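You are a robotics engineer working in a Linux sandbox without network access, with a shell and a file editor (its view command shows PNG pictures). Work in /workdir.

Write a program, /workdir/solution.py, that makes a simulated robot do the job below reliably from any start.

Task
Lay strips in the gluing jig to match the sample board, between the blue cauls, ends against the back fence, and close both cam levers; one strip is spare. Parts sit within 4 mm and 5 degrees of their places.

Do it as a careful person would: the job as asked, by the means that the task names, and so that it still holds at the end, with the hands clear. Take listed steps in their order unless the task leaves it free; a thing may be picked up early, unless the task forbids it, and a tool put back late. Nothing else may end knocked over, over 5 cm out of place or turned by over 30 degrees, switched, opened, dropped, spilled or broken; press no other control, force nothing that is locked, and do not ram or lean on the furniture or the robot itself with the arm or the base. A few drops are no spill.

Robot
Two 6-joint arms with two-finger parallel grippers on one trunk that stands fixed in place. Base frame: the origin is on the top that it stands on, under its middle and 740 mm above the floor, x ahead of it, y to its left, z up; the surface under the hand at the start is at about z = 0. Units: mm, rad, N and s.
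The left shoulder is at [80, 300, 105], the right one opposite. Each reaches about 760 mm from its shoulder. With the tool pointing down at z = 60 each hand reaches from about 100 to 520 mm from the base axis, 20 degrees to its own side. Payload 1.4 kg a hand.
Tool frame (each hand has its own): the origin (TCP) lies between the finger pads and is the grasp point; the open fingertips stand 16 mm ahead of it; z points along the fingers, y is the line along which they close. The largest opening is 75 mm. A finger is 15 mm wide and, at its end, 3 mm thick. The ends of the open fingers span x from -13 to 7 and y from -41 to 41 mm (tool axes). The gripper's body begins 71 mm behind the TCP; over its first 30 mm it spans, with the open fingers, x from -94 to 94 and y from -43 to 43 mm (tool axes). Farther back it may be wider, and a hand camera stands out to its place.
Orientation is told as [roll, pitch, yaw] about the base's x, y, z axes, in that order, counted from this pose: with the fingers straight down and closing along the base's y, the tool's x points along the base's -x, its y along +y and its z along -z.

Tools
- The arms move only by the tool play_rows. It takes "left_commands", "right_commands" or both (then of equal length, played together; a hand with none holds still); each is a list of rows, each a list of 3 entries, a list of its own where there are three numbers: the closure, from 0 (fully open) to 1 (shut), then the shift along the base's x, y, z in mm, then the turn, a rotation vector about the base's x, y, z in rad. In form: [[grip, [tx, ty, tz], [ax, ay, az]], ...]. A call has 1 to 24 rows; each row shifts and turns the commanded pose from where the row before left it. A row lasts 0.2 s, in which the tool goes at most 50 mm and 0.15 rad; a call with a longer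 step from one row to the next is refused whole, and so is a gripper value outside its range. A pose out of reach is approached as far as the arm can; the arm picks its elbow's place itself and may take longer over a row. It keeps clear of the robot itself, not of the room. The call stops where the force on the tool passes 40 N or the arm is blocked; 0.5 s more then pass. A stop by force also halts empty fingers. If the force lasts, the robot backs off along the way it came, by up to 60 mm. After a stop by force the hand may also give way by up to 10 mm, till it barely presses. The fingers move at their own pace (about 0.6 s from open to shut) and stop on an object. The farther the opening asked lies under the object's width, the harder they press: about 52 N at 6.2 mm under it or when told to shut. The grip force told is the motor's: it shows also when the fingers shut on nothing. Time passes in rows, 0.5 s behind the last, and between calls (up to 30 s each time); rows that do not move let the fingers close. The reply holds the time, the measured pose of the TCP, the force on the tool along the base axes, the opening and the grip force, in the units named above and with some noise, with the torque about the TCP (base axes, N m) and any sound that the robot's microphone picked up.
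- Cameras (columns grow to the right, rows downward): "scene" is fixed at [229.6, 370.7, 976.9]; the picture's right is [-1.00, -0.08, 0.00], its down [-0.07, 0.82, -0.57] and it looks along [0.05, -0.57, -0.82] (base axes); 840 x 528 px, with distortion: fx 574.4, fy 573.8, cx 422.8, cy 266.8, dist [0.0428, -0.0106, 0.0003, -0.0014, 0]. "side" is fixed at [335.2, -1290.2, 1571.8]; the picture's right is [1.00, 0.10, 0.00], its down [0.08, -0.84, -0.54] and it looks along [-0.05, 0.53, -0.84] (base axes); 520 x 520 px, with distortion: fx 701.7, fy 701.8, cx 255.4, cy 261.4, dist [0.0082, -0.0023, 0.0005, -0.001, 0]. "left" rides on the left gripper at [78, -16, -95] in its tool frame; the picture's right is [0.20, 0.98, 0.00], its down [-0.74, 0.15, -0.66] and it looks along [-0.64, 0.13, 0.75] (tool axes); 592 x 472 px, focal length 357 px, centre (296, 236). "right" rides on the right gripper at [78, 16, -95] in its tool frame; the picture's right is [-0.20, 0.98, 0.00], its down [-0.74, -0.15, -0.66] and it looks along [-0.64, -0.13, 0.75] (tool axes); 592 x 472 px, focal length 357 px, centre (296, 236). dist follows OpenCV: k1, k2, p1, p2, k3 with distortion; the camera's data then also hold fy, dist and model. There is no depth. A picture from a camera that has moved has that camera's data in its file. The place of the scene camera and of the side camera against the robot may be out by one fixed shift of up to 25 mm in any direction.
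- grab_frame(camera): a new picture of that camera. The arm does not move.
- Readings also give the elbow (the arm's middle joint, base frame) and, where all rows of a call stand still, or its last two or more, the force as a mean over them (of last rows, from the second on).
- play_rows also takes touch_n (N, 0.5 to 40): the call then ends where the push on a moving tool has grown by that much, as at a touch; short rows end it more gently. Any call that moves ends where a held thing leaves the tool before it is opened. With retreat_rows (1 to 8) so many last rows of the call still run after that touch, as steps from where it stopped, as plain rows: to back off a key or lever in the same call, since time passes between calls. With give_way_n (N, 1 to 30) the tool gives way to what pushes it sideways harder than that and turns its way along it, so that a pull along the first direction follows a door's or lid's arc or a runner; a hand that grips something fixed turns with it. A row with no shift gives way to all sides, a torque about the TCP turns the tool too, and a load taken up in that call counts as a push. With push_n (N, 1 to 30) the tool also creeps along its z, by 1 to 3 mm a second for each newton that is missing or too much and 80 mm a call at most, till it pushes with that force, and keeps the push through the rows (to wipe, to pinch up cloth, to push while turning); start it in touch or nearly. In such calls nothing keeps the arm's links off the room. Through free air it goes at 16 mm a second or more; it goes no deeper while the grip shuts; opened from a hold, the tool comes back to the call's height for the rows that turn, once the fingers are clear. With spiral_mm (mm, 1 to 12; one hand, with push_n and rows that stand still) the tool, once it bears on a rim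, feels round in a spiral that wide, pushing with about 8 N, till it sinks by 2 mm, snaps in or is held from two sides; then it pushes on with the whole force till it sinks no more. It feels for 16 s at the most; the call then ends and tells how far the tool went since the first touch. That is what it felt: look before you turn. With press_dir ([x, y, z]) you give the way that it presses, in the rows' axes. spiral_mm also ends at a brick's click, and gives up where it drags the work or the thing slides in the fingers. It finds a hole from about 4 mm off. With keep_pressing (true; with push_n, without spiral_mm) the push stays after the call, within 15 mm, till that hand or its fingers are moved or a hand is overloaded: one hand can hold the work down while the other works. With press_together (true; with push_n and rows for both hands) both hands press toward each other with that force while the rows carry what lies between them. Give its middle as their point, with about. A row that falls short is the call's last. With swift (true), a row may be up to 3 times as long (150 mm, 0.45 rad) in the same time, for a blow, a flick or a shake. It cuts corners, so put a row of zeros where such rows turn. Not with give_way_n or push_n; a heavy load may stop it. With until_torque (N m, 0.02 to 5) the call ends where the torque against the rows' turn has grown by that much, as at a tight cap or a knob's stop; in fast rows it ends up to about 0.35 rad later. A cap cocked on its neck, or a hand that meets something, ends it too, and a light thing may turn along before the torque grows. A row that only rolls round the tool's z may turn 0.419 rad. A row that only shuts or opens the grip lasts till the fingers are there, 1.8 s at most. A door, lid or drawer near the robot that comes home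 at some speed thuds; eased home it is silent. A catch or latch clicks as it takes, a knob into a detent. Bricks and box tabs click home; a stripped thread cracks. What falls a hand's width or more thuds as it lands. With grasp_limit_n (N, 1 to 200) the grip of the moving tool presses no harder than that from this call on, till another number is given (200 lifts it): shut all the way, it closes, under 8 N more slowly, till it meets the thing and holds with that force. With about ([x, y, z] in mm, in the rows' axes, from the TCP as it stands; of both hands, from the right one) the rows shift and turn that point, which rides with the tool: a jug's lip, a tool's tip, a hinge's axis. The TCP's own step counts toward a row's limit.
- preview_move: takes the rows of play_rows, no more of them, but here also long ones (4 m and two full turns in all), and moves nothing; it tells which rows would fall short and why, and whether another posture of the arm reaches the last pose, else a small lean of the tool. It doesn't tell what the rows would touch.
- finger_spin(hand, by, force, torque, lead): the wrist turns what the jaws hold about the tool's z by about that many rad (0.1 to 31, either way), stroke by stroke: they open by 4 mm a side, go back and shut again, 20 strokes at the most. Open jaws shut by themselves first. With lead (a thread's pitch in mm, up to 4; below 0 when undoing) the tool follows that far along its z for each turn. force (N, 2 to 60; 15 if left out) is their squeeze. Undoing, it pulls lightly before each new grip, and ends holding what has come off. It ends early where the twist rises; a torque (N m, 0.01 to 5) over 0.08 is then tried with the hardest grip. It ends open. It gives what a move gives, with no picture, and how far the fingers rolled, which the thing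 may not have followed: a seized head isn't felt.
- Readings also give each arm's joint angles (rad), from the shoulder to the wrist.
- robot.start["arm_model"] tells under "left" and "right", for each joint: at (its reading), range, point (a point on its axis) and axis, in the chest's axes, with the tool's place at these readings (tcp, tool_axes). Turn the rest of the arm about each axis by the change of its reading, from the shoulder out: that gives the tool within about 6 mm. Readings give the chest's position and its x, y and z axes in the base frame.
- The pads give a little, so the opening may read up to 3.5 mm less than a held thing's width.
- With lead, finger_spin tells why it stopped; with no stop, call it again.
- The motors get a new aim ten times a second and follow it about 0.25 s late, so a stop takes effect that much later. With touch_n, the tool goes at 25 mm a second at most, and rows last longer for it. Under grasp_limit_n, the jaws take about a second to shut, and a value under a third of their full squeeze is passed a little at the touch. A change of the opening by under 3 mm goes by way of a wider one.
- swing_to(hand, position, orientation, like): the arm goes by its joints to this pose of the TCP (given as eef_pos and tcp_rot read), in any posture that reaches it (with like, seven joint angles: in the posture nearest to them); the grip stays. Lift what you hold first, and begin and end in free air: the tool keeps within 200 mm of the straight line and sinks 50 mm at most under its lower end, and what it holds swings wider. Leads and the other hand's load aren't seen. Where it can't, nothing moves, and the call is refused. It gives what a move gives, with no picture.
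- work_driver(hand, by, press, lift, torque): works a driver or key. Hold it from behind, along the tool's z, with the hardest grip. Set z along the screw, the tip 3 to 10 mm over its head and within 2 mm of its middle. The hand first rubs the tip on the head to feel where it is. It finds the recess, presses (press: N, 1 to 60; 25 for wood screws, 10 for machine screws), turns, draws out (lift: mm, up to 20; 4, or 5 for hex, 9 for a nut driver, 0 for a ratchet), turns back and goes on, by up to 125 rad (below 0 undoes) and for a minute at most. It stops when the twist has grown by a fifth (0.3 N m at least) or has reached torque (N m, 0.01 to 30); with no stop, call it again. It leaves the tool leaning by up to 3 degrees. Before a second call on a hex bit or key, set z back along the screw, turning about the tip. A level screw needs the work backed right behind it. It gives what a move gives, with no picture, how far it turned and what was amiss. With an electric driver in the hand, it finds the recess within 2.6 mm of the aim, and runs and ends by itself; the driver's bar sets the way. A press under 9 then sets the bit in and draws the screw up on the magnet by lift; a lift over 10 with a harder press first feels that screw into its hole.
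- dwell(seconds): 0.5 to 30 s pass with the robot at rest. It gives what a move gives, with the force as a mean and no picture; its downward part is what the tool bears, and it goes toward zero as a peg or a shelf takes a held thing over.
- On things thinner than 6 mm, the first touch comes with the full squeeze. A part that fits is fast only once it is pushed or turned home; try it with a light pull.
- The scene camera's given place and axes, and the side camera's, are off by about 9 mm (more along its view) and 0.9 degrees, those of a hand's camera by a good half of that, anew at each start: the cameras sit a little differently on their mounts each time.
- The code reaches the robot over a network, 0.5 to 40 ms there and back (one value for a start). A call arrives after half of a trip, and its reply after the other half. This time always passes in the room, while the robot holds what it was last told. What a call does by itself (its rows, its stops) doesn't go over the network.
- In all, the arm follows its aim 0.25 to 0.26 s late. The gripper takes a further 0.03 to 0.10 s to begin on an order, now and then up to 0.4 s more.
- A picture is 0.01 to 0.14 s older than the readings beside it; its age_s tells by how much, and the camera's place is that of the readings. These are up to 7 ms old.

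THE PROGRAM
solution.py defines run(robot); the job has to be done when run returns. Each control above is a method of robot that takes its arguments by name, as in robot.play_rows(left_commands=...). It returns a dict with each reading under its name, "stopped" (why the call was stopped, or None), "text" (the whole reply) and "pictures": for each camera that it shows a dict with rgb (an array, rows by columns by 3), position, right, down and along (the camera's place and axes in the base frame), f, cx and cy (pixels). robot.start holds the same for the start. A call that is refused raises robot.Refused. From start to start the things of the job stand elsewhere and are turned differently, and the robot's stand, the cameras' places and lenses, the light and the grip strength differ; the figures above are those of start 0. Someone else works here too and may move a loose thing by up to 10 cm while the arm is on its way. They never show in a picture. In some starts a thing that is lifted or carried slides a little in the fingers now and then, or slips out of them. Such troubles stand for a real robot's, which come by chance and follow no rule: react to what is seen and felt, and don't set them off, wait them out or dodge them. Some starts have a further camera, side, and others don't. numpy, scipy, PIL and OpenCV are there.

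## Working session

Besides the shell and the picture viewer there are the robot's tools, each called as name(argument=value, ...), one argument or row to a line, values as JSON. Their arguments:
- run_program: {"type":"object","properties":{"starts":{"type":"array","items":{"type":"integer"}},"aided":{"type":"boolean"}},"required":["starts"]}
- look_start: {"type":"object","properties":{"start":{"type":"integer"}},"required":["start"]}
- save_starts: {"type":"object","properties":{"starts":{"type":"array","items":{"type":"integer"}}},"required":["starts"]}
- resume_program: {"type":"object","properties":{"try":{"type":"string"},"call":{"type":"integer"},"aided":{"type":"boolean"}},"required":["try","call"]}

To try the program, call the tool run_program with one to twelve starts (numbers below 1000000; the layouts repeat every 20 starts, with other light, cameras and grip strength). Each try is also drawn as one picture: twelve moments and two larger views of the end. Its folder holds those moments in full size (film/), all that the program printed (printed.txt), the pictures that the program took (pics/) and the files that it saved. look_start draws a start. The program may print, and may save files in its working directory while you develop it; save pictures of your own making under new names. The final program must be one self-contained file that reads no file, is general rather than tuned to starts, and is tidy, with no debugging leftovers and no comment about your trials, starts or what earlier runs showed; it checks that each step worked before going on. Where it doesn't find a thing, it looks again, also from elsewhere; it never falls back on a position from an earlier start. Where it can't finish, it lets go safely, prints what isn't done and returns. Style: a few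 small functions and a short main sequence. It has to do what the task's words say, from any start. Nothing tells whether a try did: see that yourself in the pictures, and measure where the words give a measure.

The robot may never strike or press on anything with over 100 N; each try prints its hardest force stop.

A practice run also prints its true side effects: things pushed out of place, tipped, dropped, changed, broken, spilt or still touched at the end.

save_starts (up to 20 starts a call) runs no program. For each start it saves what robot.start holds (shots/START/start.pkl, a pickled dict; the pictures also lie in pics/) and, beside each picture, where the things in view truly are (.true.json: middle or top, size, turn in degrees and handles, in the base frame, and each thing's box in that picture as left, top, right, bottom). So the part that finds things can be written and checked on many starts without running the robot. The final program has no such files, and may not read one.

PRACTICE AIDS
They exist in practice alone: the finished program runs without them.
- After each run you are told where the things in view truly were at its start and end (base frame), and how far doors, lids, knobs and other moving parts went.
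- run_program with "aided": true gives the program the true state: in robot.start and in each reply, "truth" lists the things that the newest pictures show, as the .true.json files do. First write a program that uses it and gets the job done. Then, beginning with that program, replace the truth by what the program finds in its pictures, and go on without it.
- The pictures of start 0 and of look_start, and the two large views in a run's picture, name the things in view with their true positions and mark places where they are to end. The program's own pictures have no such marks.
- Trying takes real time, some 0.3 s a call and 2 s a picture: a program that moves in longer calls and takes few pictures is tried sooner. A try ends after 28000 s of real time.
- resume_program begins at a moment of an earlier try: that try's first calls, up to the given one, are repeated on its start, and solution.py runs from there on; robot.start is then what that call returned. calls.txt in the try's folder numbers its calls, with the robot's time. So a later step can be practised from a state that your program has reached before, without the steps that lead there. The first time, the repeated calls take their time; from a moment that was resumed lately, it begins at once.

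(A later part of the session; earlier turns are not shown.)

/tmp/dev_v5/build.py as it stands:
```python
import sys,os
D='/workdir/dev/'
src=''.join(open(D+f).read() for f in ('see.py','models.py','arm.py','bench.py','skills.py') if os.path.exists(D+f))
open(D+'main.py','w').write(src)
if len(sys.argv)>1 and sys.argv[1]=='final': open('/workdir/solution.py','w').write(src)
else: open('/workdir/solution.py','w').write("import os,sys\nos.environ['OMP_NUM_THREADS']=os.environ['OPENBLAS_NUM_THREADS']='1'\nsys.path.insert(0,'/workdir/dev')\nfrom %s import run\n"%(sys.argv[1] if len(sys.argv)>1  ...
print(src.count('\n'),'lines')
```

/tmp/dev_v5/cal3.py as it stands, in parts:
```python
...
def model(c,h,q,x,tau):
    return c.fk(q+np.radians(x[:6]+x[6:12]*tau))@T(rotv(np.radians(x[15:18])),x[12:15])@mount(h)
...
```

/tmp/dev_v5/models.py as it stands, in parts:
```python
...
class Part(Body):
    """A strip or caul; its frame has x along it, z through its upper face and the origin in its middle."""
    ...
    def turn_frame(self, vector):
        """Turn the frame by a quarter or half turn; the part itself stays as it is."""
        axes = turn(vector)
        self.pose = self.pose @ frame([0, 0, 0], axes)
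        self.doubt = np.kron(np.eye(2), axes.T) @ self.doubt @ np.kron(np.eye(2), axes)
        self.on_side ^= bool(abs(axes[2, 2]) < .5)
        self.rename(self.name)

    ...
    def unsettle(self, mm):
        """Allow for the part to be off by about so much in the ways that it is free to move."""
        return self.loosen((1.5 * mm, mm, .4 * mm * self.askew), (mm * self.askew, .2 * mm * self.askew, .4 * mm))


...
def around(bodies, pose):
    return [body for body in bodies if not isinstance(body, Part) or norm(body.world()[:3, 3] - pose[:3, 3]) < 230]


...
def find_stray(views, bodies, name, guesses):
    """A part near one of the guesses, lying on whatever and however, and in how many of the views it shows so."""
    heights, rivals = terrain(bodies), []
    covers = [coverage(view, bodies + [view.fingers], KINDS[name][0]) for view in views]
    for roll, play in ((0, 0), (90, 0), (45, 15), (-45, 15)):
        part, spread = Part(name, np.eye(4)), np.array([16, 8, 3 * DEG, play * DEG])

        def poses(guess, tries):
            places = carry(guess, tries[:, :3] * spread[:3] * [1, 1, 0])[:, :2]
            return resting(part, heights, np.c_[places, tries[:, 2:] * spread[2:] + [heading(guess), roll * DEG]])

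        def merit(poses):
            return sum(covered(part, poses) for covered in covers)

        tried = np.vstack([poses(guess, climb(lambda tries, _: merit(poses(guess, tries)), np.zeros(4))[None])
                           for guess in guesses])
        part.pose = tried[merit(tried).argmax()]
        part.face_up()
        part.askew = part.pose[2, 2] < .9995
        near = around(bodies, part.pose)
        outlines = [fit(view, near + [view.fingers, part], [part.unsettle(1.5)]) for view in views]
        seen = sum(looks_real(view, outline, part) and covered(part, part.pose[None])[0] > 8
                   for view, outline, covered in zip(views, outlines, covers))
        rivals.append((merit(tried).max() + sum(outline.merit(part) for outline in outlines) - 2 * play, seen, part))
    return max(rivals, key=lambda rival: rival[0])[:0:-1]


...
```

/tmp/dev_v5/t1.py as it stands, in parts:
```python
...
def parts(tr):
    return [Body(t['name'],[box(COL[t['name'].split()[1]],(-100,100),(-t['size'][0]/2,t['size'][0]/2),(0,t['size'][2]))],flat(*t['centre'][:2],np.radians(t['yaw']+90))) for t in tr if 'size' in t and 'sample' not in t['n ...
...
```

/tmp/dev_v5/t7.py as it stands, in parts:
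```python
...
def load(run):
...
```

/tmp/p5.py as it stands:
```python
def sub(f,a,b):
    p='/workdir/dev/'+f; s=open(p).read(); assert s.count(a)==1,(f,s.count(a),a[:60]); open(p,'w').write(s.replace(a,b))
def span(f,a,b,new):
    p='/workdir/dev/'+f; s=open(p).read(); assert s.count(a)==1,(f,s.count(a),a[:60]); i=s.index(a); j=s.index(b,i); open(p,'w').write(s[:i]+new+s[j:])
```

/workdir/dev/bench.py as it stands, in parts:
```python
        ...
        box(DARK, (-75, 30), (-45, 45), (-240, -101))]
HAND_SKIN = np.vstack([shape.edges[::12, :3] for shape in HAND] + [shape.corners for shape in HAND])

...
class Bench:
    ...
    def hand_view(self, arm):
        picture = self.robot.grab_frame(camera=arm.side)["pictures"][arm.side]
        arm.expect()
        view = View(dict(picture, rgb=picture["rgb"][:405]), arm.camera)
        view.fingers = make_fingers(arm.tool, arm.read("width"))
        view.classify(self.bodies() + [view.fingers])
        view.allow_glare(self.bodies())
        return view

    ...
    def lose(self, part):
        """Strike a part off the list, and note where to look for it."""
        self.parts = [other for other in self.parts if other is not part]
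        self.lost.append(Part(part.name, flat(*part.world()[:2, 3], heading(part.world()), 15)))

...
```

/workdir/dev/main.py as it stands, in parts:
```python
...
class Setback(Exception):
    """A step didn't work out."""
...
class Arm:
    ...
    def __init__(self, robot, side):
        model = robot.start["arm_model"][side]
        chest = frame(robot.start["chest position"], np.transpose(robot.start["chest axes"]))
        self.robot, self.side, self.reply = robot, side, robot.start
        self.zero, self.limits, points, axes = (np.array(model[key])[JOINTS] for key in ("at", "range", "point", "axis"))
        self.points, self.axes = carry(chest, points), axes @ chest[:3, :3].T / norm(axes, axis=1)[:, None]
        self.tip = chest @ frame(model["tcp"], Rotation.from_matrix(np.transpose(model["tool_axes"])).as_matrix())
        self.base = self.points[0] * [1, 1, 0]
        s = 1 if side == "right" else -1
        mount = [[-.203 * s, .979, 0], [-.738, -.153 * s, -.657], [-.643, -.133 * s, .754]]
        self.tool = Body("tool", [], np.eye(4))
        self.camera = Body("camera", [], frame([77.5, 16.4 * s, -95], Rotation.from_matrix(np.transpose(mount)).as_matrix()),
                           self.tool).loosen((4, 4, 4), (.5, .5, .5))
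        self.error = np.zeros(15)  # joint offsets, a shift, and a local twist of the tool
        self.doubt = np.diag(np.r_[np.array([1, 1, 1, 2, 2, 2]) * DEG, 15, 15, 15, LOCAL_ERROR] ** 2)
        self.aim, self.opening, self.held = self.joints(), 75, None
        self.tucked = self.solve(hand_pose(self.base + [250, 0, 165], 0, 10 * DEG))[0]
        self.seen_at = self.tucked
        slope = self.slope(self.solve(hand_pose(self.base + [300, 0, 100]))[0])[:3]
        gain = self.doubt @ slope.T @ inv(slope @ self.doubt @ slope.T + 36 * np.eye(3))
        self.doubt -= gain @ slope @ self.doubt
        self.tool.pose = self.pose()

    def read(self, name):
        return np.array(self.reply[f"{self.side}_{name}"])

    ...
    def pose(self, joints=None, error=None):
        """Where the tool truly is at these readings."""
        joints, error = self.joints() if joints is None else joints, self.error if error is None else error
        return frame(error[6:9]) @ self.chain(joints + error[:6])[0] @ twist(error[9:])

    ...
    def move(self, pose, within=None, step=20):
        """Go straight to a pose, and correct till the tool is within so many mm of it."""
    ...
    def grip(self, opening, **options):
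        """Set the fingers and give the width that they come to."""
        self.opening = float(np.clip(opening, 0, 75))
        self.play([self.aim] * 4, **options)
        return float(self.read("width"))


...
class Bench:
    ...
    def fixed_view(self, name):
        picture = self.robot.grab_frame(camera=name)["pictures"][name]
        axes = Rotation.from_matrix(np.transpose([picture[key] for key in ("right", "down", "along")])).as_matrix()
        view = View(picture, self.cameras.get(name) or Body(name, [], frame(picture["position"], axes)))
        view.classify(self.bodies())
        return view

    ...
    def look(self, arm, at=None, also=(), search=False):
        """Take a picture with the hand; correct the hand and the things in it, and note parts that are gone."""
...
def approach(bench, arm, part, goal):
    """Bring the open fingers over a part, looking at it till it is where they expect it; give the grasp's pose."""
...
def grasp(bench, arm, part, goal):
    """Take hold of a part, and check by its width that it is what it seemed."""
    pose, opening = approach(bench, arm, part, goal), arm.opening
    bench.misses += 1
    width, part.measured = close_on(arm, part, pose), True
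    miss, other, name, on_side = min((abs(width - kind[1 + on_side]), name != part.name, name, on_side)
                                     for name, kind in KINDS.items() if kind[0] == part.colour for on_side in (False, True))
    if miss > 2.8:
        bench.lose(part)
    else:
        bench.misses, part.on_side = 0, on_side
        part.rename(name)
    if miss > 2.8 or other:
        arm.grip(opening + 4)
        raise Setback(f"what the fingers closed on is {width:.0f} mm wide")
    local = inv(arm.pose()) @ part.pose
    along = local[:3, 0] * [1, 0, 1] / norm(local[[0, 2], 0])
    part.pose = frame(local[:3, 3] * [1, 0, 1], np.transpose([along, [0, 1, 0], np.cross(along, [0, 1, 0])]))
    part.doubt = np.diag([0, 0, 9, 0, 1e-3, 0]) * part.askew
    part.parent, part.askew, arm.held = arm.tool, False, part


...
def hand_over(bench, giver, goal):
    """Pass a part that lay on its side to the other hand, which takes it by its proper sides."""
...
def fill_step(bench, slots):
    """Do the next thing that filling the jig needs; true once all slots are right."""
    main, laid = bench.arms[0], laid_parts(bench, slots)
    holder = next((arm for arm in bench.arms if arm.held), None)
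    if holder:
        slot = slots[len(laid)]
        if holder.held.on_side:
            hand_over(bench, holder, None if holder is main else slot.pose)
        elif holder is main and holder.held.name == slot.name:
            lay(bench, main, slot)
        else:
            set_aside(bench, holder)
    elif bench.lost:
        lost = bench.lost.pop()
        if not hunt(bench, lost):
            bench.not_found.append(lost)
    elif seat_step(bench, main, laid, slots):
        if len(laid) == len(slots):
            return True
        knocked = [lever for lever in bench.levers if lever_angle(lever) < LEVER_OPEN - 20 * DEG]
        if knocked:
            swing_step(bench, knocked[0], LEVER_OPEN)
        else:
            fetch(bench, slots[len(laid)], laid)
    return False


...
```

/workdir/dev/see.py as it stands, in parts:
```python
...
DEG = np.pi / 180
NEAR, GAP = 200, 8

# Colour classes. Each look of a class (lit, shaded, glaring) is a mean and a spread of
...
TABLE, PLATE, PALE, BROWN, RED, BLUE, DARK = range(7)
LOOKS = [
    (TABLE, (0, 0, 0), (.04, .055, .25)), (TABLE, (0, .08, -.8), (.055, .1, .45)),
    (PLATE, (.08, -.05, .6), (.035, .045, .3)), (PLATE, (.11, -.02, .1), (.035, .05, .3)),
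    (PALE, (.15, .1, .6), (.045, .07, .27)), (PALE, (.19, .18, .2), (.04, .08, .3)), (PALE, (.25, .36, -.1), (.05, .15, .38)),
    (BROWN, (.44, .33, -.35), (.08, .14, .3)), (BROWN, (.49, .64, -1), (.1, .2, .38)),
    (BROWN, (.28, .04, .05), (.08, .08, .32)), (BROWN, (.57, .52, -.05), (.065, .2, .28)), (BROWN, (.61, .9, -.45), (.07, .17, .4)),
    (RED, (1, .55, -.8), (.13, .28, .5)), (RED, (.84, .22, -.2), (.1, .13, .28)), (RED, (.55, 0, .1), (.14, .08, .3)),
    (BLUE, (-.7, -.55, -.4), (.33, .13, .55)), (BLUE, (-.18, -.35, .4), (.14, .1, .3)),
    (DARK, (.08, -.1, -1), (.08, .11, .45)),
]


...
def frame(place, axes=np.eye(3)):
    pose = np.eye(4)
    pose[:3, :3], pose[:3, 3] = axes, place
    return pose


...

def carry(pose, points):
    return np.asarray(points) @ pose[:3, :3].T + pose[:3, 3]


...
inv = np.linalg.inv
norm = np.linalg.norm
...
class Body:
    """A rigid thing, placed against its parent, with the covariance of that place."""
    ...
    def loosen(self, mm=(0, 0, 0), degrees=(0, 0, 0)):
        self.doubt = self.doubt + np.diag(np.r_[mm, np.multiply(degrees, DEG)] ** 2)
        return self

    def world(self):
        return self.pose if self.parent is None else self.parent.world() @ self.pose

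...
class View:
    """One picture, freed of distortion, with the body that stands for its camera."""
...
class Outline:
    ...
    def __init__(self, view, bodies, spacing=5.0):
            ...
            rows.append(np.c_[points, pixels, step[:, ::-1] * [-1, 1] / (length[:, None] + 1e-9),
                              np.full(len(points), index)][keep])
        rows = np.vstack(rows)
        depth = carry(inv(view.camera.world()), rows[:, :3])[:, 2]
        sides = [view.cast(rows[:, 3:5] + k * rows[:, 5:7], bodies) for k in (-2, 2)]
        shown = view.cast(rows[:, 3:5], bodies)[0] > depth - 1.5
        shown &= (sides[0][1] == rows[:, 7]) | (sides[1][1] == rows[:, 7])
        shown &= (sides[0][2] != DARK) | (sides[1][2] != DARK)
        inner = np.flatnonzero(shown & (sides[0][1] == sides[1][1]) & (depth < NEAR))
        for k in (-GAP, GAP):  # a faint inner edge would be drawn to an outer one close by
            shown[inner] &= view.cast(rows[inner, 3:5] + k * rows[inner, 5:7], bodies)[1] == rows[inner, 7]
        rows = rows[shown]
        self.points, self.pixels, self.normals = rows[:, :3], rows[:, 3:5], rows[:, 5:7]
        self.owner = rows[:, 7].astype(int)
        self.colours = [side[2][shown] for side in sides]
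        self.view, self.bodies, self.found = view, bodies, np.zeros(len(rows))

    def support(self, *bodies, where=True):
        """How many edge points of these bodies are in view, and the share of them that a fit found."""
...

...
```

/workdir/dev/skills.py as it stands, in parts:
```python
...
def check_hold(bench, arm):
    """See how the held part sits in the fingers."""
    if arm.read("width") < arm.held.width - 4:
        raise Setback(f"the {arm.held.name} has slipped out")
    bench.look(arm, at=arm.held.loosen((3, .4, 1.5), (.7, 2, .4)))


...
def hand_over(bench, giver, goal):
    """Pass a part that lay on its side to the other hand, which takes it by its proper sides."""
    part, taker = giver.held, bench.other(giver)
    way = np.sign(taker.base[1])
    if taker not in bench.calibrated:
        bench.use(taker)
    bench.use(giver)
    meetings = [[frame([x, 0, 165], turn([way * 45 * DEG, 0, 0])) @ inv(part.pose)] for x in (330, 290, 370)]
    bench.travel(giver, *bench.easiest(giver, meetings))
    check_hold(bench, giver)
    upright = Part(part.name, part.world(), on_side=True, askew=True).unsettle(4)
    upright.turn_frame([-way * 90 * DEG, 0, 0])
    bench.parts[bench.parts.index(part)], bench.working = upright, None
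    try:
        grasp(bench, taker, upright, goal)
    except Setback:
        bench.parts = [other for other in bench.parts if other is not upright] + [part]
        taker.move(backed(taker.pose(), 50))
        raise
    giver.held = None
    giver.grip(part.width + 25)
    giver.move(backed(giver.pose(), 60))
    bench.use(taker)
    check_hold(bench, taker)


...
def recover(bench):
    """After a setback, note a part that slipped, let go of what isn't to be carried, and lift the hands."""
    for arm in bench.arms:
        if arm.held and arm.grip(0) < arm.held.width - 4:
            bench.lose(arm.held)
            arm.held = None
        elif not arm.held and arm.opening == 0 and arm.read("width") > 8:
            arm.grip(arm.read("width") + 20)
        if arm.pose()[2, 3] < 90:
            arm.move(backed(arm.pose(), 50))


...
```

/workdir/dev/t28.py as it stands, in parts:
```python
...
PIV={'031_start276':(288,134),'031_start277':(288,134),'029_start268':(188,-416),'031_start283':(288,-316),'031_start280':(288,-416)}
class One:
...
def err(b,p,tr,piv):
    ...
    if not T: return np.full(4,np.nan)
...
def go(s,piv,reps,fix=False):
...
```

View /workdir/view/a.png

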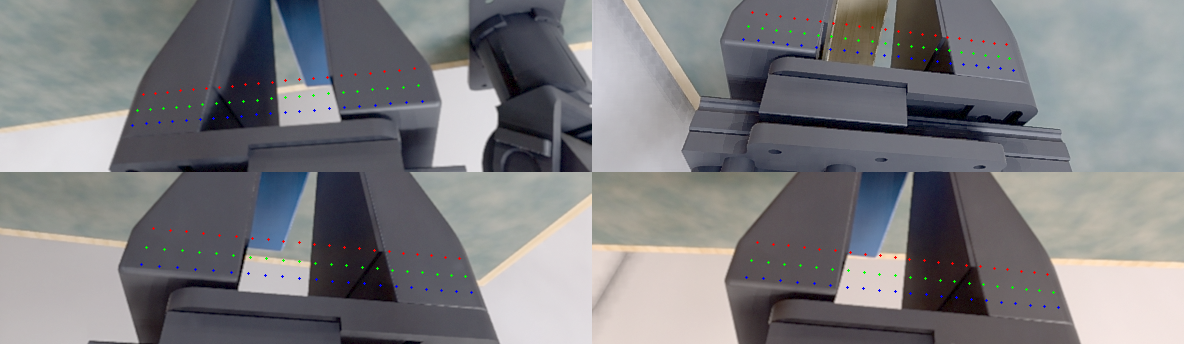

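```bash
cd /workdir/dev; cat > /tmp/e4.py <<'E'
exec(open('/tmp/p5.py').read())
sub('bench.py','''        view = View(dict(picture, rgb=picture["rgb"][:405]), arm.camera)
''','''        _, down, far = carry(inv(arm.camera.pose), CROSSBAR)
        view = View(dict(picture, rgb=picture["rgb"][:int(picture["cy"] + picture["f"] * down / far)]), arm.camera)
''')
sub('bench.py','''HAND_SKIN = ''','''CROSSBAR = 8.3, 0, -64  # the gripper's body hides all that a hand's picture shows below this point
HAND_SKIN = ''')
sub('models.py','''        """Allow for the part to be off by about so much in the ways that it is free to move."""
        return self.loosen((1.5 * mm, mm, .4 * mm * self.askew), (mm * self.askew, .2 * mm * self.askew, .4 * mm))
''','''        """Allow for the part to be shifted and turned by about so much on what it lies on."""
        return self.loosen((1.5 * mm, mm, 0), (0, 0, .4 * mm))
''')
sub('models.py','''        near = around(bodies, part.pose)
        outlines = [''','''        near = around(bodies, part.pose)
        if part.askew:
            part.loosen((0, 0, 1), (2.5, .5, 0))
        outlines = [''')
sub('skills.py','''    upright = Part(part.name, part.world(), on_side=True, askew=True).unsettle(4)
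    upright.turn_frame([-way * 90 * DEG, 0, 0])
    bench.parts[bench.parts.index(part)], bench.working = upright, None
''','''    upright = Part(part.name, part.world(), on_side=True, askew=True)
    upright.turn_frame([-way * 90 * DEG, 0, 0])
    bench.parts[bench.parts.index(part)], bench.working = upright.unsettle(3), None
''')
sub('skills.py','''    if arm.read("width") < arm.held.width - 4:
        raise Setback(f"the {arm.held.name} has slipped out")
''','''    if abs(arm.read("width") - arm.held.width) > 4:
        raise Setback(f"the {arm.held.name} has slipped")
''')
sub('skills.py','''        if arm.held and arm.grip(0) < arm.held.width - 4:
            bench.lose(arm.held)
            arm.held = None
        elif not arm.held and''','''        if arm.held and abs(arm.grip(0) - arm.held.width) > 4:
            bench.lose(arm.held)
            arm.held = None
        if not arm.held and''')
E
python3 /tmp/e4.py; python3 build.py; cat > t32.py <<'E'
from t28 import *
run=sys.argv[1]; S=pickle.load(open(f'/tmp/snap_{run}.pkl','rb')); R={}
for s in S:
    at=pickle.loads(s['blob'])[2]
    if at is None or at.askew or (run[-3:]=='268' and s['n']>392) or s['caller'] not in('check_hold','approach'): continue
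    out=[]
    for near in (0,200):
        M.NEAR=near; e0,e,sup=go(s,PIV[run],1+(s['caller']=='check_hold')); out.append(np.r_[e,sup[1]])
    if norm(out[0][:3]-out[1][:3])>2.5: print(s['n'],s['caller'],at.name,e0,*out)
    if norm(e0[:3])<9: R.setdefault(s['caller'],[]).append(out)
np.set_printoptions(precision=2)
for k,v in R.items(): v=np.array(v); print(run,k,len(v),'rms',np.sqrt(np.nanmean(v**2,0)).tolist().__repr__()[:0],np.sqrt(np.nanmean(v**2,0)),'mean',np.nanmean(v,0))
E
python3 t32.py 031_start277 > /tmp/o1 & python3 t32.py 029_start268; wait; cat /tmp/o1
```

```text
1757 lines
127 check_hold maple [-1.9  0.7  6.2  1.1] [ 2.1 -0.4  0.2  0.6  0.9] [ 5.3 -0.3  0.7  0.7  0.8]
029_start268 approach 20 rms  [[ 1.85  2.11  0.   26.87  0.81]
 [ 1.84  2.11  0.   26.86  0.81]] mean [[-0.27  1.31  0.   -8.5   0.8 ]
 [-0.22  1.28  0.   -8.48  0.81]]
029_start268 check_hold 29 rms  [[5.2  1.53 1.73 0.51 0.83]
 [5.18 1.54 1.76 0.52 0.83]] mean [[ 1.53 -0.31 -0.31  0.06  0.83]
 [ 1.64 -0.31 -0.27  0.06  0.83]]
223 check_hold maple [-0.7 -0.3 -0.9 -0.6] [-3.7  1.7  4.7 -0.8  0.8] [-2.   0.7  3.  -0.5  0.9]
236 check_hold maple [-0.8 -5.7 10.6  1.3] [-1.5 -7.  14.9  0.   0.7] [ 0.  -1.7  6.1 -0.5  0.8]
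279 check_hold maple [ 1.7 -0.1 11.6  0.8] [-19.3   0.6   9.8   0.7   0.5] [-15.9   1.   11.    0.5   0.5]
394 check_hold maple [-0.7  0.7  0.3 -1.2] [ 2.6 -2.1  5.4 -0.6  0.9] [ 1.2 -1.   3.4 -0.3  0.9]
406 check_hold maple [ 3.2  7.2 10.6  2.4] [ 1.8  7.4 13.6  1.1  0.7] [0.5 3.  6.9 0.6 0.7]
433 check_hold maple [ 2.7  0.2 -4.7  0.9] [4.7 0.9 0.7 0.1 0.8] [-1.  -1.3  0.9  0.8  0.8]
031_start277 approach 30 rms  [[2.7  1.63 0.   2.47 0.8 ]
 [2.72 1.66 0.   2.46 0.81]] mean [[-0.17  0.57  0.    0.82  0.8 ]
 [-0.12  0.58  0.    0.8   0.81]]
031_start277 check_hold 38 rms  [[ 3.3   1.44  2.13 15.58  0.82]
 [ 3.22  1.38  1.96 15.58  0.82]] mean [[ 0.66 -0.14  0.93  1.46  0.82]
 [ 0.42 -0.24  0.94  1.5   0.82]]
```

```bash
cd /workdir/dev; cat > t33.py <<'E'
from t28 import *
for run in sys.argv[1:]:
    S=pickle.load(open(f'/tmp/snap_{run}.pkl','rb')); carry_=None
    for s in S:
        b,a,at,also,search=pickle.loads(s['blob'])
        if s['up2']!='hand_over' or s['caller']!='approach': carry_=None; continue
        e0=err(b,at,s['truth'],PIV[run])
        if carry_ is None: at.doubt=np.zeros((6,6)); at.unsettle(3)
        else:
            if carry_[0][:3,0]@at.pose[:3,0]<0: at.pose,at.doubt=carry_; at.turn_frame([0,0,np.pi])
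            else: at.pose,at.doubt=carry_
        at.unsettle(2.5); b.robot=One(s['file']); v=b.look(a,at,also,False); carry_=at.pose,at.doubt
        print(run,s['n'],at.name,'old before',e0,'new after',err(b,at,s['truth'],PIV[run]),'%.2f'%v.outline.support(at)[1])
    del S
E
python3 t33.py 031_start277 > /tmp/o1 & python3 t33.py 029_start268 031_start276; wait; cat /tmp/o1
```

```text
029_start268 390 maple old before [-41.6  -1.6  -3.8   0.1] new after [-38.6   0.6  -1.4  -1.3] 0.65
029_start268 392 maple old before [-41.6  -5.    4.1  -1. ] new after [-0.5 -0.8 -0.2 -1.4] 0.82
029_start268 394 maple old before [-0.1 -9.6 10.6 -1.4] new after [ 1.8 -0.6  0.2 -1.4] 0.80
031_start276 157 maple old before [0.1 0.3 0.5 0.4] new after [3.1 0.9 1.2 0.1] 0.68
031_start276 159 maple old before [-5.1 -3.1  5.8 -0.3] new after [ 5.2  1.8 -0.   0. ] 0.69
031_start276 161 maple old before [-15.   -7.2  11.6   0.5] new after [ 6.4  1.6 -0.2  0.1] 0.72
031_start276 163 maple old before [-21.3 -10.1  16.5   0.4] new after [ 6.9  1.7 -0.1  0.1] 0.57
031_start276 174 maple old before [ 2.8  0.2 -0.   0.2] new after [2.6 1.1 0.9 0.2] 0.64
031_start276 176 maple old before [-5.4 -5.3  7.5 -0.1] new after [ 3.1  0.6  1.4 -0.1] 0.68
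031_start276 178 maple old before [-17.7  -7.9  13.4   0.7] new after [ 4.   1.4  0.2 -0. ] 0.66
031_start276 180 maple old before [-24.7 -11.   18.9   0.6] new after [4.6 1.7 0.4 0. ] 0.54
031_start276 191 maple old before [ 3.4 -0.6  0.5  0.2] new after [1.3 0.3 1.4 0.3] 0.69
031_start276 193 maple old before [-3.2 -3.7  6.2  0.1] new after [2.8 0.2 1.3 0.2] 0.72
031_start276 195 maple old before [-15.2  -8.   13.4   0.8] new after [3.1 0.  2.1 0.2] 0.72
031_start276 197 maple old before [-23.1 -11.2  18.5   0.7] new after [2.9 0.3 2.4 0.3] 0.63
031_start277 225 maple old before [-2.   2.6  3.4 -0.9] new after [ 0.8  1.1  1.6 -0.5] 0.62
031_start277 227 maple old before [ 0.6  1.2  1.9 -0.9] new after [ 1.2  1.5  0.9 -0.4] 0.60
031_start277 229 maple old before [-0.3 -2.8  6.1  0.7] new after [ 1.3  1.5  0.8 -0.3] 0.52
031_start277 396 maple old before [-1.1 -0.8  3.2 -0.2] new after [-0.6 -0.1  2.4 -0.4] 0.70
031_start277 398 maple old before [1.8 3.5 6.1 0.7] new after [ 0.   0.2  2.1 -0.4] 0.74
031_start277 493 padauk old before [-0.5 -1.4  2.7  1.4] new after [-1.6 -0.8  3.4  1.6] 0.70
031_start277 495 padauk old before [-1.8  0.1  2.2  1.6] new after [-2.6 -1.2  3.1  1.7] 0.75
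```

```bash
cd /workdir/dev; cat > /tmp/e5.py <<'E'
exec(open('/tmp/p5.py').read())
sub('see.py','NEAR, GAP = 200, 8\n','')
sub('see.py','depth < NEAR','depth < 200')
sub('see.py','(-GAP, GAP)','(-8, 8)')
span('see.py','    (TABLE, (0, 0, 0)','    (DARK, (.08','''    (TABLE, (0, 0, 0), (.04, .055, .25)), (TABLE, (0, .08, -.8), (.055, .1, .45)),
    (PLATE, (.08, -.05, .6), (.035, .045, .3)), (PLATE, (.11, -.02, .1), (.035, .05, .3)),
    (PALE, (.15, .1, .6), (.045, .07, .27)), (PALE, (.19, .18, .2), (.04, .08, .3)),
    (PALE, (.25, .36, -.1), (.05, .15, .38)),
    (BROWN, (.44, .33, -.35), (.08, .14, .3)), (BROWN, (.49, .64, -1), (.1, .2, .38)),
    (BROWN, (.28, .04, .05), (.08, .08, .32)), (BROWN, (.57, .52, -.05), (.065, .2, .28)),
    (BROWN, (.61, .9, -.45), (.07, .17, .4)),
    (RED, (1, .55, -.8), (.13, .28, .5)), (RED, (.84, .22, -.2), (.1, .13, .28)), (RED, (.55, 0, .1), (.14, .08, .3)),
    (BLUE, (-.7, -.55, -.4), (.33, .13, .55)), (BLUE, (-.18, -.35, .4), (.14, .1, .3)),
''')
sub('see.py','''def carry(pose, points):''','''def from_axes(place, axes):
    """The pose whose x, y and z are nearest to three given directions."""
    return frame(place, Rotation.from_matrix(np.transpose(axes)).as_matrix())


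def carry(pose, points):''')
sub('arm.py','''frame(model["tcp"], Rotation.from_matrix(np.transpose(model["tool_axes"])).as_matrix())''','''from_axes(model["tcp"], model["tool_axes"])''')
sub('arm.py','''        self.camera = Body("camera", [], frame([77.5, 16.4 * s, -95], Rotation.from_matrix(np.transpose(mount)).as_matrix()),
                           self.tool).loosen((4, 4, 4), (.5, .5, .5))
''','''        self.camera = Body("camera", [], from_axes([77.5, 16.4 * s, -95], mount), self.tool)
        self.camera.loosen((4, 4, 4), (.5, .5, .5))
''')
sub('bench.py','''        axes = Rotation.from_matrix(np.transpose([picture[key] for key in ("right", "down", "along")])).as_matrix()
        view = View(picture, self.cameras.get(name) or Body(name, [], frame(picture["position"], axes)))
''','''        given = from_axes(picture["position"], [picture[key] for key in ("right", "down", "along")])
        view = View(picture, self.cameras.get(name) or Body(name, [], given))
''')
sub('skills.py','''    pose, opening = approach(bench, arm, part, goal), arm.opening
    bench.misses += 1
''','''    bench.misses += 1
    pose, opening = approach(bench, arm, part, goal), arm.opening
''')
sub('skills.py','''        slot = slots[len(laid)]
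        if holder.held.on_side:
            hand_over(bench, holder, None if holder is main else slot.pose)
        elif holder is main and holder.held.name == slot.name:
''','''        slot, part = slots[min(len(laid), len(slots) - 1)], holder.held
        if part.on_side and bench.misses < 3:
            hand_over(bench, holder, None if holder is main else slot.pose)
        elif holder is main and part.name == slot.name and not part.on_side:
''')
E
python3 /tmp/e5.py; python3 build.py drops; awk 'length>122' main.py; python3 -c "import main"
```

```text
1763 lines
               for yaw in range(0, 360, 30) for lean in (-12, 5, 22, 35) for height in (125, 200) for aside in (0, 60, 140))
                                     for name, kind in KINDS.items() if kind[0] == part.colour for on_side in (False, True))
        return [min(obstacles.clearance(carry(part.pose, axis + way * mm)), part.width / 2 + 14) for mm in (0, 15, 30, 50)]
```

run_program(
  starts=[276,285,286,290,292,293],
  aided=true,
)

```text
start 276: the program ran to its end; ended at 1079 s after 514 calls; force stops 0; side effects: none; picture: runs/033_start276/film.png
truly, at the start (base frame, mm): blue caul middle [215.0, 602.0, 20.0], turned 2.0 degrees; wide walnut strip middle [272.0, -114.0, 11.0], turned -4.0 degrees; narrow maple strip middle [321.0, 585.0, 11.0], turned -9.0 degrees; narrow padauk strip middle [385.0, -81.0, 11.0], turned -1.0 degrees; narrow maple strip middle [625.0, 508.0, 11.0], turned 26.0 degrees; wide cherry strip middle [150.0, 528.0, 11.0], turned 6.0 degrees; narrow maple strip middle [186.0, -66.0, 11.0], turned -8.0 degrees; narrow padauk strip middle [435.0, 566.0, 11.0], turned 4.0 degrees; narrow maple strip middle [424.0, -111.0, 11.0], turned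 3.0 degrees; wide walnut strip middle [381.0, 590.0, 11.0], turned 3.0 degrees; blue caul middle [554.0, -104.0, 20.0], turned 169.0 degrees; narrow walnut strip middle [335.0, -75.0, 11.0], turned 1.0 degrees; far cam lever middle [389.0, 120.0, 31.0], turned to 0.0 degrees (shut 0.0, open 100.0); near cam lever middle [279.0, 120.0, 31.0], turned to 0.0 degrees (shut 0.0, open 100.0)
truly, at the end (base frame, mm): blue caul middle [340.0, 400.0, 32.0], turned -90.0 degrees; wide walnut strip middle [339.0, 215.0, 23.0], turned 90.0 degrees; narrow maple strip middle [340.0, 352.0, 23.0], turned -90.0 degrees; narrow padauk strip middle [340.0, 254.0, 23.0], turned 90.0 degrees; narrow maple strip middle [340.0, 238.0, 23.0], turned 90.0 degrees; wide cherry strip middle [340.0, 295.0, 23.0], turned -90.0 degrees; narrow maple strip middle [340.0, 320.0, 23.0], turned 90.0 degrees; narrow padauk strip middle [340.0, 336.0, 23.0], turned -90.0 degrees; narrow maple strip middle [340.0, 270.0, 23.0], turned 90.0 degrees; wide walnut strip middle [339.0, 375.0, 23.0], turned -90.0 degrees; blue caul middle [340.0, 190.0, 32.0], turned 90.0 degrees; near cam lever middle [275.0, 146.0, 31.0], turned to 100.0 degrees (shut 0.0, open 100.0); far cam lever middle [385.0, 146.0, 31.0], turned to 100.0 degrees (shut 0.0, open 100.0); narrow walnut strip middle [335.0, -75.0, 11.0], turned 1.0 degrees
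truly, parts that move: far cam lever turns from 0 (shut) to 100 (open) degrees: 0 at the start, 0 to 100 on the way, 100 at the end; near cam lever turns from 0 (shut) to 100 (open) degrees: 0 at the start, 0 to 100 on the way, 100 at the end
setback: staged drop / setback: staged drop / setback: the left arm: stopped in row 3 (left hand): the held thing left the tool; the commanded pose is now the measured one / setback: staged drop / setback: staged drop / done
512 calls 1078s real 1850s
VERDICT OK 0,0 -1,0 0,0 0,0 0,0 0,0 0,0 0,0 0,0 -1,0 0,0 [100, 100]

start 285: the program ran to its end; ended at 1218 s after 602 calls; force stops 0; side effects: none; picture: runs/033_start285/film.png
truly, at the start (base frame, mm): blue caul middle [213.0, 69.0, 20.0], turned 19.0 degrees; wide walnut strip middle [275.0, -584.0, 11.0], turned 2.0 degrees; narrow maple strip middle [293.0, 101.0, 11.0], turned -4.0 degrees; narrow padauk strip middle [394.0, -586.0, 11.0], turned 9.0 degrees; narrow maple strip middle [558.0, 53.0, 11.0], turned 30.0 degrees; wide cherry strip middle [113.0, -33.0, 11.0], turned 6.0 degrees; narrow maple strip middle [135.0, -542.0, 11.0], turned -32.0 degrees; narrow padauk strip middle [466.0, 93.0, 11.0], turned 1.0 degrees; narrow maple strip middle [577.0, -433.0, 11.0], turned -150.0 degrees; wide walnut strip middle [395.0, 78.0, 11.0], turned -3.0 degrees; blue caul middle [454.0, -616.0, 20.0], turned 0.0 degrees; narrow walnut strip middle [335.0, -575.0, 11.0], turned 1.0 degrees; near cam lever middle [279.0, -380.0, 31.0], turned to 0.0 degrees (shut 0.0, open 100.0); far cam lever middle [389.0, -380.0, 31.0], turned to 0.0 degrees (shut 0.0, open 100.0)
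truly, at the end (base frame, mm): blue caul middle [340.0, -100.0, 32.0], turned -90.0 degrees; wide walnut strip middle [340.0, -125.0, 23.0], turned 90.0 degrees; narrow maple strip middle [340.0, -148.0, 23.0], turned -90.0 degrees; narrow padauk strip middle [339.0, -164.0, 23.0], turned 90.0 degrees; narrow maple strip middle [340.0, -262.0, 23.0], turned 90.0 degrees; wide cherry strip middle [340.0, -205.0, 23.0], turned -90.0 degrees; narrow maple strip middle [340.0, -180.0, 23.0], turned 90.0 degrees; narrow padauk strip middle [340.0, -246.0, 23.0], turned -90.0 degrees; narrow maple strip middle [340.0, -230.0, 23.0], turned -90.0 degrees; wide walnut strip middle [339.0, -285.0, 23.0], turned -90.0 degrees; blue caul middle [340.0, -310.0, 32.0], turned 90.0 degrees; near cam lever middle [275.0, -354.0, 31.0], turned to 100.0 degrees (shut 0.0, open 100.0); far cam lever middle [385.0, -354.0, 31.0], turned to 100.0 degrees (shut 0.0, open 100.0); narrow walnut strip middle [335.0, -575.0, 11.0], turned 1.0 degrees
truly, parts that move: near cam lever turns from 0 (shut) to 100 (open) degrees: 0 at the start, 0 to 100 on the way, 100 at the end; far cam lever turns from 0 (shut) to 100 (open) degrees: 0 at the start, 0 to 100 on the way, 100 at the end
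setback: staged drop / setback: staged drop / setback: staged drop / setback: staged drop / done
600 calls 1218s real 2013s
VERDICT OK 0,0 0,0 0,0 -1,0 0,0 0,0 0,0 0,0 0,0 -1,0 0,0 [100, 100]

start 286: the program ran to its end; ended at 1325 s after 625 calls; force stops 0; side effects: none; picture: runs/033_start286/film.png
truly, at the start (base frame, mm): blue caul middle [253.0, 607.0, 20.0], turned -21.0 degrees; wide walnut strip middle [284.0, -64.0, 11.0], turned 2.0 degrees; narrow maple strip middle [341.0, 588.0, 11.0], turned -4.0 degrees; narrow padauk strip middle [398.0, -73.0, 11.0], turned -10.0 degrees; narrow maple strip middle [545.0, 549.0, 11.0], turned -4.0 degrees; wide cherry strip middle [106.0, 525.0, 11.0], turned -31.0 degrees; narrow maple strip middle [182.0, 18.0, 11.0], turned 29.0 degrees; narrow padauk strip middle [461.0, 610.0, 11.0], turned 2.0 degrees; narrow maple strip middle [634.0, -22.0, 11.0], turned 10.0 degrees; wide walnut strip middle [396.0, 601.0, 11.0], turned 3.0 degrees; blue caul middle [552.0, 27.0, 20.0], turned 7.0 degrees; narrow walnut strip middle [335.0, -75.0, 11.0], turned 1.0 degrees; far cam lever middle [389.0, 120.0, 31.0], turned to 0.0 degrees (shut 0.0, open 100.0); near cam lever middle [279.0, 120.0, 31.0], turned to 0.0 degrees (shut 0.0, open 100.0)
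truly, at the end (base frame, mm): blue caul middle [340.0, 400.0, 32.0], turned -90.0 degrees; wide walnut strip middle [339.0, 215.0, 23.0], turned 90.0 degrees; narrow maple strip middle [340.0, 320.0, 23.0], turned 90.0 degrees; narrow padauk strip middle [340.0, 254.0, 23.0], turned -90.0 degrees; narrow maple strip middle [339.0, 270.0, 23.0], turned 90.0 degrees; wide cherry strip middle [340.0, 295.0, 23.0], turned -90.0 degrees; narrow maple strip middle [340.0, 352.0, 23.0], turned 90.0 degrees; narrow padauk strip middle [340.0, 336.0, 23.0], turned -90.0 degrees; narrow maple strip middle [340.0, 238.0, 23.0], turned 90.0 degrees; wide walnut strip middle [338.0, 375.0, 23.0], turned -90.0 degrees; blue caul middle [340.0, 190.0, 32.0], turned -90.0 degrees; near cam lever middle [275.0, 146.0, 31.0], turned to 100.0 degrees (shut 0.0, open 100.0); far cam lever middle [385.0, 146.0, 31.0], turned to 100.0 degrees (shut 0.0, open 100.0); narrow walnut strip middle [335.0, -75.0, 11.0], turned 1.0 degrees; striped sample board middle [653.0, 295.0, 125.0], turned -90.0 degrees
truly, parts that move: far cam lever turns from 0 (shut) to 100 (open) degrees: 0 at the start, 0 to 100 on the way, 100 at the end; near cam lever turns from 0 (shut) to 100 (open) degrees: 0 at the start, 0 to 100 on the way, 100 at the end
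setback: staged drop / setback: staged drop / setback: staged drop / setback: staged drop / setback: staged drop / done
623 calls 1325s real 2190s
VERDICT OK 0,0 -2,0 0,0 0,0 0,0 0,0 -1,0 0,0 0,0 -1,0 0,0 [100, 100]

start 290: the program ran to its end; ended at 1236 s after 563 calls; force stops 0; side effects: none; picture: runs/033_start290/film.png
truly, at the start (base frame, mm): blue caul middle [261.0, 91.0, 20.0], turned 21.0 degrees; wide walnut strip middle [279.0, -567.0, 11.0], turned -6.0 degrees; narrow maple strip middle [335.0, 75.0, 11.0], turned 1.0 degrees; narrow padauk strip middle [380.0, -702.0, 11.0], turned 6.0 degrees; narrow maple strip middle [604.0, 97.0, 11.0], turned 23.0 degrees; wide cherry strip middle [142.0, -23.0, 11.0], turned -21.0 degrees; narrow maple strip middle [132.0, -564.0, 11.0], turned -8.0 degrees; narrow padauk strip middle [443.0, 67.0, 11.0], turned 2.0 degrees; narrow maple strip middle [618.0, -522.0, 11.0], turned 28.0 degrees; wide walnut strip middle [387.0, 93.0, 11.0], turned -5.0 degrees; blue caul middle [447.0, -561.0, 20.0], turned -8.0 degrees; far cam lever middle [389.0, -380.0, 31.0], turned to 0.0 degrees (shut 0.0, open 100.0); near cam lever middle [279.0, -380.0, 31.0], turned to 0.0 degrees (shut 0.0, open 100.0); striped sample board middle [653.0, -205.0, 125.0], turned -90.0 degrees; narrow walnut strip middle [335.0, -575.0, 11.0], turned 1.0 degrees
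truly, at the end (base frame, mm): blue caul middle [340.0, -100.0, 32.0], turned -90.0 degrees; wide walnut strip middle [339.0, -125.0, 23.0], turned 90.0 degrees; narrow maple strip middle [340.0, -180.0, 23.0], turned 90.0 degrees; narrow padauk strip middle [340.0, -246.0, 23.0], turned 90.0 degrees; narrow maple strip middle [340.0, -262.0, 23.0], turned 90.0 degrees; wide cherry strip middle [340.0, -205.0, 23.0], turned -90.0 degrees; narrow maple strip middle [340.0, -148.0, 23.0], turned 90.0 degrees; narrow padauk strip middle [340.0, -164.0, 23.0], turned -90.0 degrees; narrow maple strip middle [340.0, -230.0, 23.0], turned -90.0 degrees; wide walnut strip middle [340.0, -285.0, 23.0], turned -90.0 degrees; blue caul middle [340.0, -310.0, 32.0], turned 90.0 degrees; near cam lever middle [275.0, -354.0, 31.0], turned to 100.0 degrees (shut 0.0, open 100.0); far cam lever middle [385.0, -354.0, 31.0], turned to 100.0 degrees (shut 0.0, open 100.0); narrow walnut strip middle [335.0, -575.0, 11.0], turned 1.0 degrees
truly, parts that move: far cam lever turns from 0 (shut) to 100 (open) degrees: 0 at the start, 0 to 100 on the way, 100 at the end; near cam lever turns from 0 (shut) to 100 (open) degrees: 0 at the start, 0 to 100 on the way, 100 at the end
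setback: staged drop / setback: staged drop / setback: staged drop / setback: staged drop / setback: staged drop / done
561 calls 1236s real 2129s
VERDICT OK 0,0 -1,0 0,0 0,0 0,0 0,0 0,0 0,0 0,0 0,0 0,0 [100, 100]

start 292: the program ran to its end; ended at 1184 s after 565 calls; force stops 0; side effects: none; picture: runs/033_start292/film.png
truly, at the start (base frame, mm): blue caul middle [274.0, 74.0, 20.0], turned -3.0 degrees; wide walnut strip middle [286.0, -600.0, 11.0], turned -3.0 degrees; narrow maple strip middle [322.0, 66.0, 11.0], turned 5.0 degrees; narrow padauk strip middle [369.0, -599.0, 11.0], turned 0.0 degrees; narrow maple strip middle [442.0, 65.0, 11.0], turned -3.0 degrees; wide cherry strip middle [154.0, 47.0, 11.0], turned -22.0 degrees; narrow maple strip middle [220.0, -583.0, 11.0], turned 2.0 degrees; narrow padauk strip middle [566.0, 51.0, 11.0], turned 170.0 degrees; narrow maple strip middle [602.0, -511.0, 11.0], turned 19.0 degrees; wide walnut strip middle [384.0, 83.0, 11.0], turned 2.0 degrees; blue caul middle [439.0, -558.0, 20.0], turned -1.0 degrees; narrow walnut strip middle [335.0, -575.0, 11.0], turned 1.0 degrees; near cam lever middle [279.0, -380.0, 31.0], turned to 0.0 degrees (shut 0.0, open 100.0); far cam lever middle [389.0, -380.0, 31.0], turned to 0.0 degrees (shut 0.0, open 100.0)
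truly, at the end (base frame, mm): blue caul middle [340.0, -100.0, 32.0], turned -90.0 degrees; wide walnut strip middle [340.0, -125.0, 23.0], turned 90.0 degrees; narrow maple strip middle [340.0, -148.0, 23.0], turned -90.0 degrees; narrow padauk strip middle [339.0, -164.0, 23.0], turned 90.0 degrees; narrow maple strip middle [340.0, -230.0, 23.0], turned -90.0 degrees; wide cherry strip middle [340.0, -205.0, 23.0], turned -90.0 degrees; narrow maple strip middle [340.0, -180.0, 23.0], turned 90.0 degrees; narrow padauk strip middle [340.0, -246.0, 23.0], turned 90.0 degrees; narrow maple strip middle [340.0, -262.0, 23.0], turned 90.0 degrees; wide walnut strip middle [340.0, -285.0, 23.0], turned -90.0 degrees; blue caul middle [340.0, -310.0, 32.0], turned 90.0 degrees; near cam lever middle [275.0, -354.0, 31.0], turned to 100.0 degrees (shut 0.0, open 100.0); far cam lever middle [385.0, -354.0, 31.0], turned to 100.0 degrees (shut 0.0, open 100.0); narrow walnut strip middle [335.0, -575.0, 11.0], turned 1.0 degrees
truly, parts that move: near cam lever turns from 0 (shut) to 100 (open) degrees: 0 at the start, 0 to 100 on the way, 100 at the end; far cam lever turns from 0 (shut) to 100 (open) degrees: 0 at the start, 0 to 100 on the way, 100 at the end
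setback: staged drop / setback: staged drop / setback: staged drop / setback: staged drop / done
563 calls 1183s real 2013s
VERDICT OK 0,0 0,0 0,0 -1,0 0,0 0,0 0,0 0,0 0,0 0,0 0,0 [100, 100]

start 293: the program ran to its end; ended at 1310 s after 593 calls; force stops 0; side effects: none; picture: runs/033_start293/film.png
truly, at the start (base frame, mm): blue caul middle [277.0, 112.0, 20.0], turned 2.0 degrees; wide walnut strip middle [279.0, -585.0, 11.0], turned -5.0 degrees; narrow maple strip middle [346.0, 91.0, 11.0], turned -1.0 degrees; narrow padauk strip middle [373.0, -579.0, 11.0], turned -2.0 degrees; narrow maple strip middle [589.0, 29.0, 11.0], turned -19.0 degrees; wide cherry strip middle [189.0, -7.0, 11.0], turned -25.0 degrees; narrow maple strip middle [122.0, -571.0, 11.0], turned 5.0 degrees; narrow padauk strip middle [448.0, 53.0, 11.0], turned 1.0 degrees; narrow maple strip middle [538.0, -523.0, 11.0], turned -34.0 degrees; wide walnut strip middle [401.0, 63.0, 11.0], turned -2.0 degrees; blue caul middle [438.0, -596.0, 20.0], turned 4.0 degrees; narrow walnut strip middle [335.0, -575.0, 11.0], turned 1.0 degrees; near cam lever middle [279.0, -380.0, 31.0], turned to 0.0 degrees (shut 0.0, open 100.0); far cam lever middle [389.0, -380.0, 31.0], turned to 0.0 degrees (shut 0.0, open 100.0)
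truly, at the end (base frame, mm): blue caul middle [340.0, -100.0, 32.0], turned -90.0 degrees; wide walnut strip middle [340.0, -125.0, 23.0], turned 90.0 degrees; narrow maple strip middle [340.0, -180.0, 23.0], turned -90.0 degrees; narrow padauk strip middle [339.0, -164.0, 23.0], turned 90.0 degrees; narrow maple strip middle [339.0, -262.0, 23.0], turned 90.0 degrees; wide cherry strip middle [340.0, -205.0, 23.0], turned -90.0 degrees; narrow maple strip middle [340.0, -148.0, 23.0], turned 90.0 degrees; narrow padauk strip middle [340.0, -246.0, 23.0], turned -90.0 degrees; narrow maple strip middle [339.0, -230.0, 23.0], turned -90.0 degrees; wide walnut strip middle [340.0, -285.0, 23.0], turned -90.0 degrees; blue caul middle [340.0, -310.0, 32.0], turned 90.0 degrees; near cam lever middle [275.0, -354.0, 31.0], turned to 100.0 degrees (shut 0.0, open 100.0); far cam lever middle [385.0, -354.0, 31.0], turned to 100.0 degrees (shut 0.0, open 100.0); narrow walnut strip middle [335.0, -575.0, 11.0], turned 1.0 degrees
truly, parts that move: near cam lever turns from 0 (shut) to 100 (open) degrees: 0 at the start, 0 to 100 on the way, 100 at the end; far cam lever turns from 0 (shut) to 100 (open) degrees: 0 at the start, 0 to 100 on the way, 100 at the end
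setback: staged drop / setback: staged drop / setback: the cherry has slipped / setback: the right arm: stopped in row 3 (right hand): the held thing left the tool; the commanded pose is now the measured one / setback: staged drop / setback: staged drop / setback: staged drop / done
591 calls 1310s real 2191s
VERDICT OK 0,0 0,0 0,0 -1,0 0,0 0,0 -1,0 0,0 -1,0 0,0 0,0 [100, 100]
```

```bash
cd /workdir/dev; cat /workdir/solution.py | head -5; ls /workdir/runs | tail -7; cp -r /workdir/dev /tmp/dev_v6; awk 'length>120 {print FILENAME": "FNR": "length": "$0}' see.py models.py arm.py bench.py skills.py; grep -n "#" main.py | grep -v "^.*# ------" | cut -c1-170; python3 steps.py 033_start293 | grep -B6 -A8 "has slipped" | cut -c1-170
```

```text
import os,sys
os.environ['OMP_NUM_THREADS']=os.environ['OPENBLAS_NUM_THREADS']='1'
sys.path.insert(0,'/workdir/dev')
from drops import run
031_start283
033_start276
033_start285
033_start286
033_start290
033_start292
033_start293
models.py: 174: 121:     return sum(view.odds_at(colour, pixels).sum() for colour in colours) / max(len(pixels), 1), len(pixels) / len(points)
arm.py: 40: 121:         self.zero, self.limits, points, axes = (np.array(model[key])[JOINTS] for key in ("at", "range", "point", "axis"))
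skills.py: 11: 124:                for yaw in range(0, 360, 30) for lean in (-12, 5, 22, 35) for height in (125, 200) for aside in (0, 60, 140))
skills.py: 104: 121:         room, extra = max((min(extra / 2, obstacles.clearance(carry(pose, hands[extra])) + 2), extra) for extra in hands)
skills.py: 158: 124:                                      for name, kind in KINDS.items() if kind[0] == part.colour for on_side in (False, True))
skills.py: 312: 123:         return [min(obstacles.clearance(carry(part.pose, axis + way * mm)), part.width / 2 + 14) for mm in (0, 15, 30, 50)]
skills.py: 314: 122:     ways = [way for way in np.r_[np.eye(3)[:2], -np.eye(3)[:2]] if min(room(way)) > min(room(way)[0], part.width / 2) - 3]
skills.py: 340: 121:             best = min(best, (plan_grasp(bench, arm, part, goal)[0] + detour, arm, part, goal), key=lambda plan: plan[0])
13:# Colour classes. Each look of a class (lit, shaded, glaring) is a mean and a spread of
14:# (log R/G, log G/B, log brightness), counted from the colour of the table.
250:        for k in (-8, 8):  # a faint inner edge would be drawn to an outer one close by
372:KINDS = {  # colour, width, height
376:STRIPE_TONES = {  # in the sample, counted from maple
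382:# The jig's frame has its origin under the near cam's pivot, x toward the back fence, y toward the side fence.
737:LEADS = np.array([[-.3, -.95, -.8, -.65, -.45, -.65], [.3, .85, .5, .5, .45, .65]]) * DEG  # against joint friction
738:SLACK = np.array([.08, .08, .08, .15, .15, .3]) * DEG  # joint errors too small to correct
740:LOCAL_ERROR = np.r_[[1.] * 3, [.3 * DEG] * 3]  # what joint offsets and a shift don't explain
780:        self.error = np.zeros(15)  # joint offsets, a shift, and a local twist of the tool
895:        elbow_pace = .07 * np.maximum(path[1:, 2] - 10 * DEG, 8 * DEG)  # a nearly straight elbow strays if hurried
943:CROSSBAR = 8.3, 0, -64  # the gripper's body hides all that a hand's picture shows below this point
978:        room += [] if self.working is other else [hand]  # a working hand is parked before this arm moves
1284:    if slant > .25 and part.height < 30:  # slanting fingers must sink as they close, or the upper one passes over
179 PRINT setback: staged drop
181 > hunt 
183 STRAY 5.6s maple [346,-152,45] 16  [0.0,0.0,1.0] seen 1 | *maple[-1.2,0.2,0.0,0.2]
185 STRAY 12.3s maple [346,-152,45] 16  [0.0,0.0,1.0] seen 2 | *maple[-1.3,0.1,0.0,0.3]
185 > pick right maple [346,-152,45] 16
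216 > pick right cherry [184,-10,11] 65
225 PRINT setback: the cherry has slipped
227 PRINT setback: the right arm: stopped in row 3 (right hand): the held thing left the tool; 
229 > hunt 
231 STRAY 5.1s cherry [189,-4,11] 58  [0.0,0.0,1.0] seen 1 | *cherry[-0.1,2.9,0.0,0.8]
233 STRAY 11.2s cherry [189,-5,11] 57  [0.0,0.0,1.0] seen 2 | *cherry[-0.5,2.3,0.0,0.4]
233 > pick right cherry [189,-5,11] 57
268 > pick right maple [535,-525,11] 57
279 DROP maple [352.0,-273.0,102.0]
281 PRINT setback: staged drop
```

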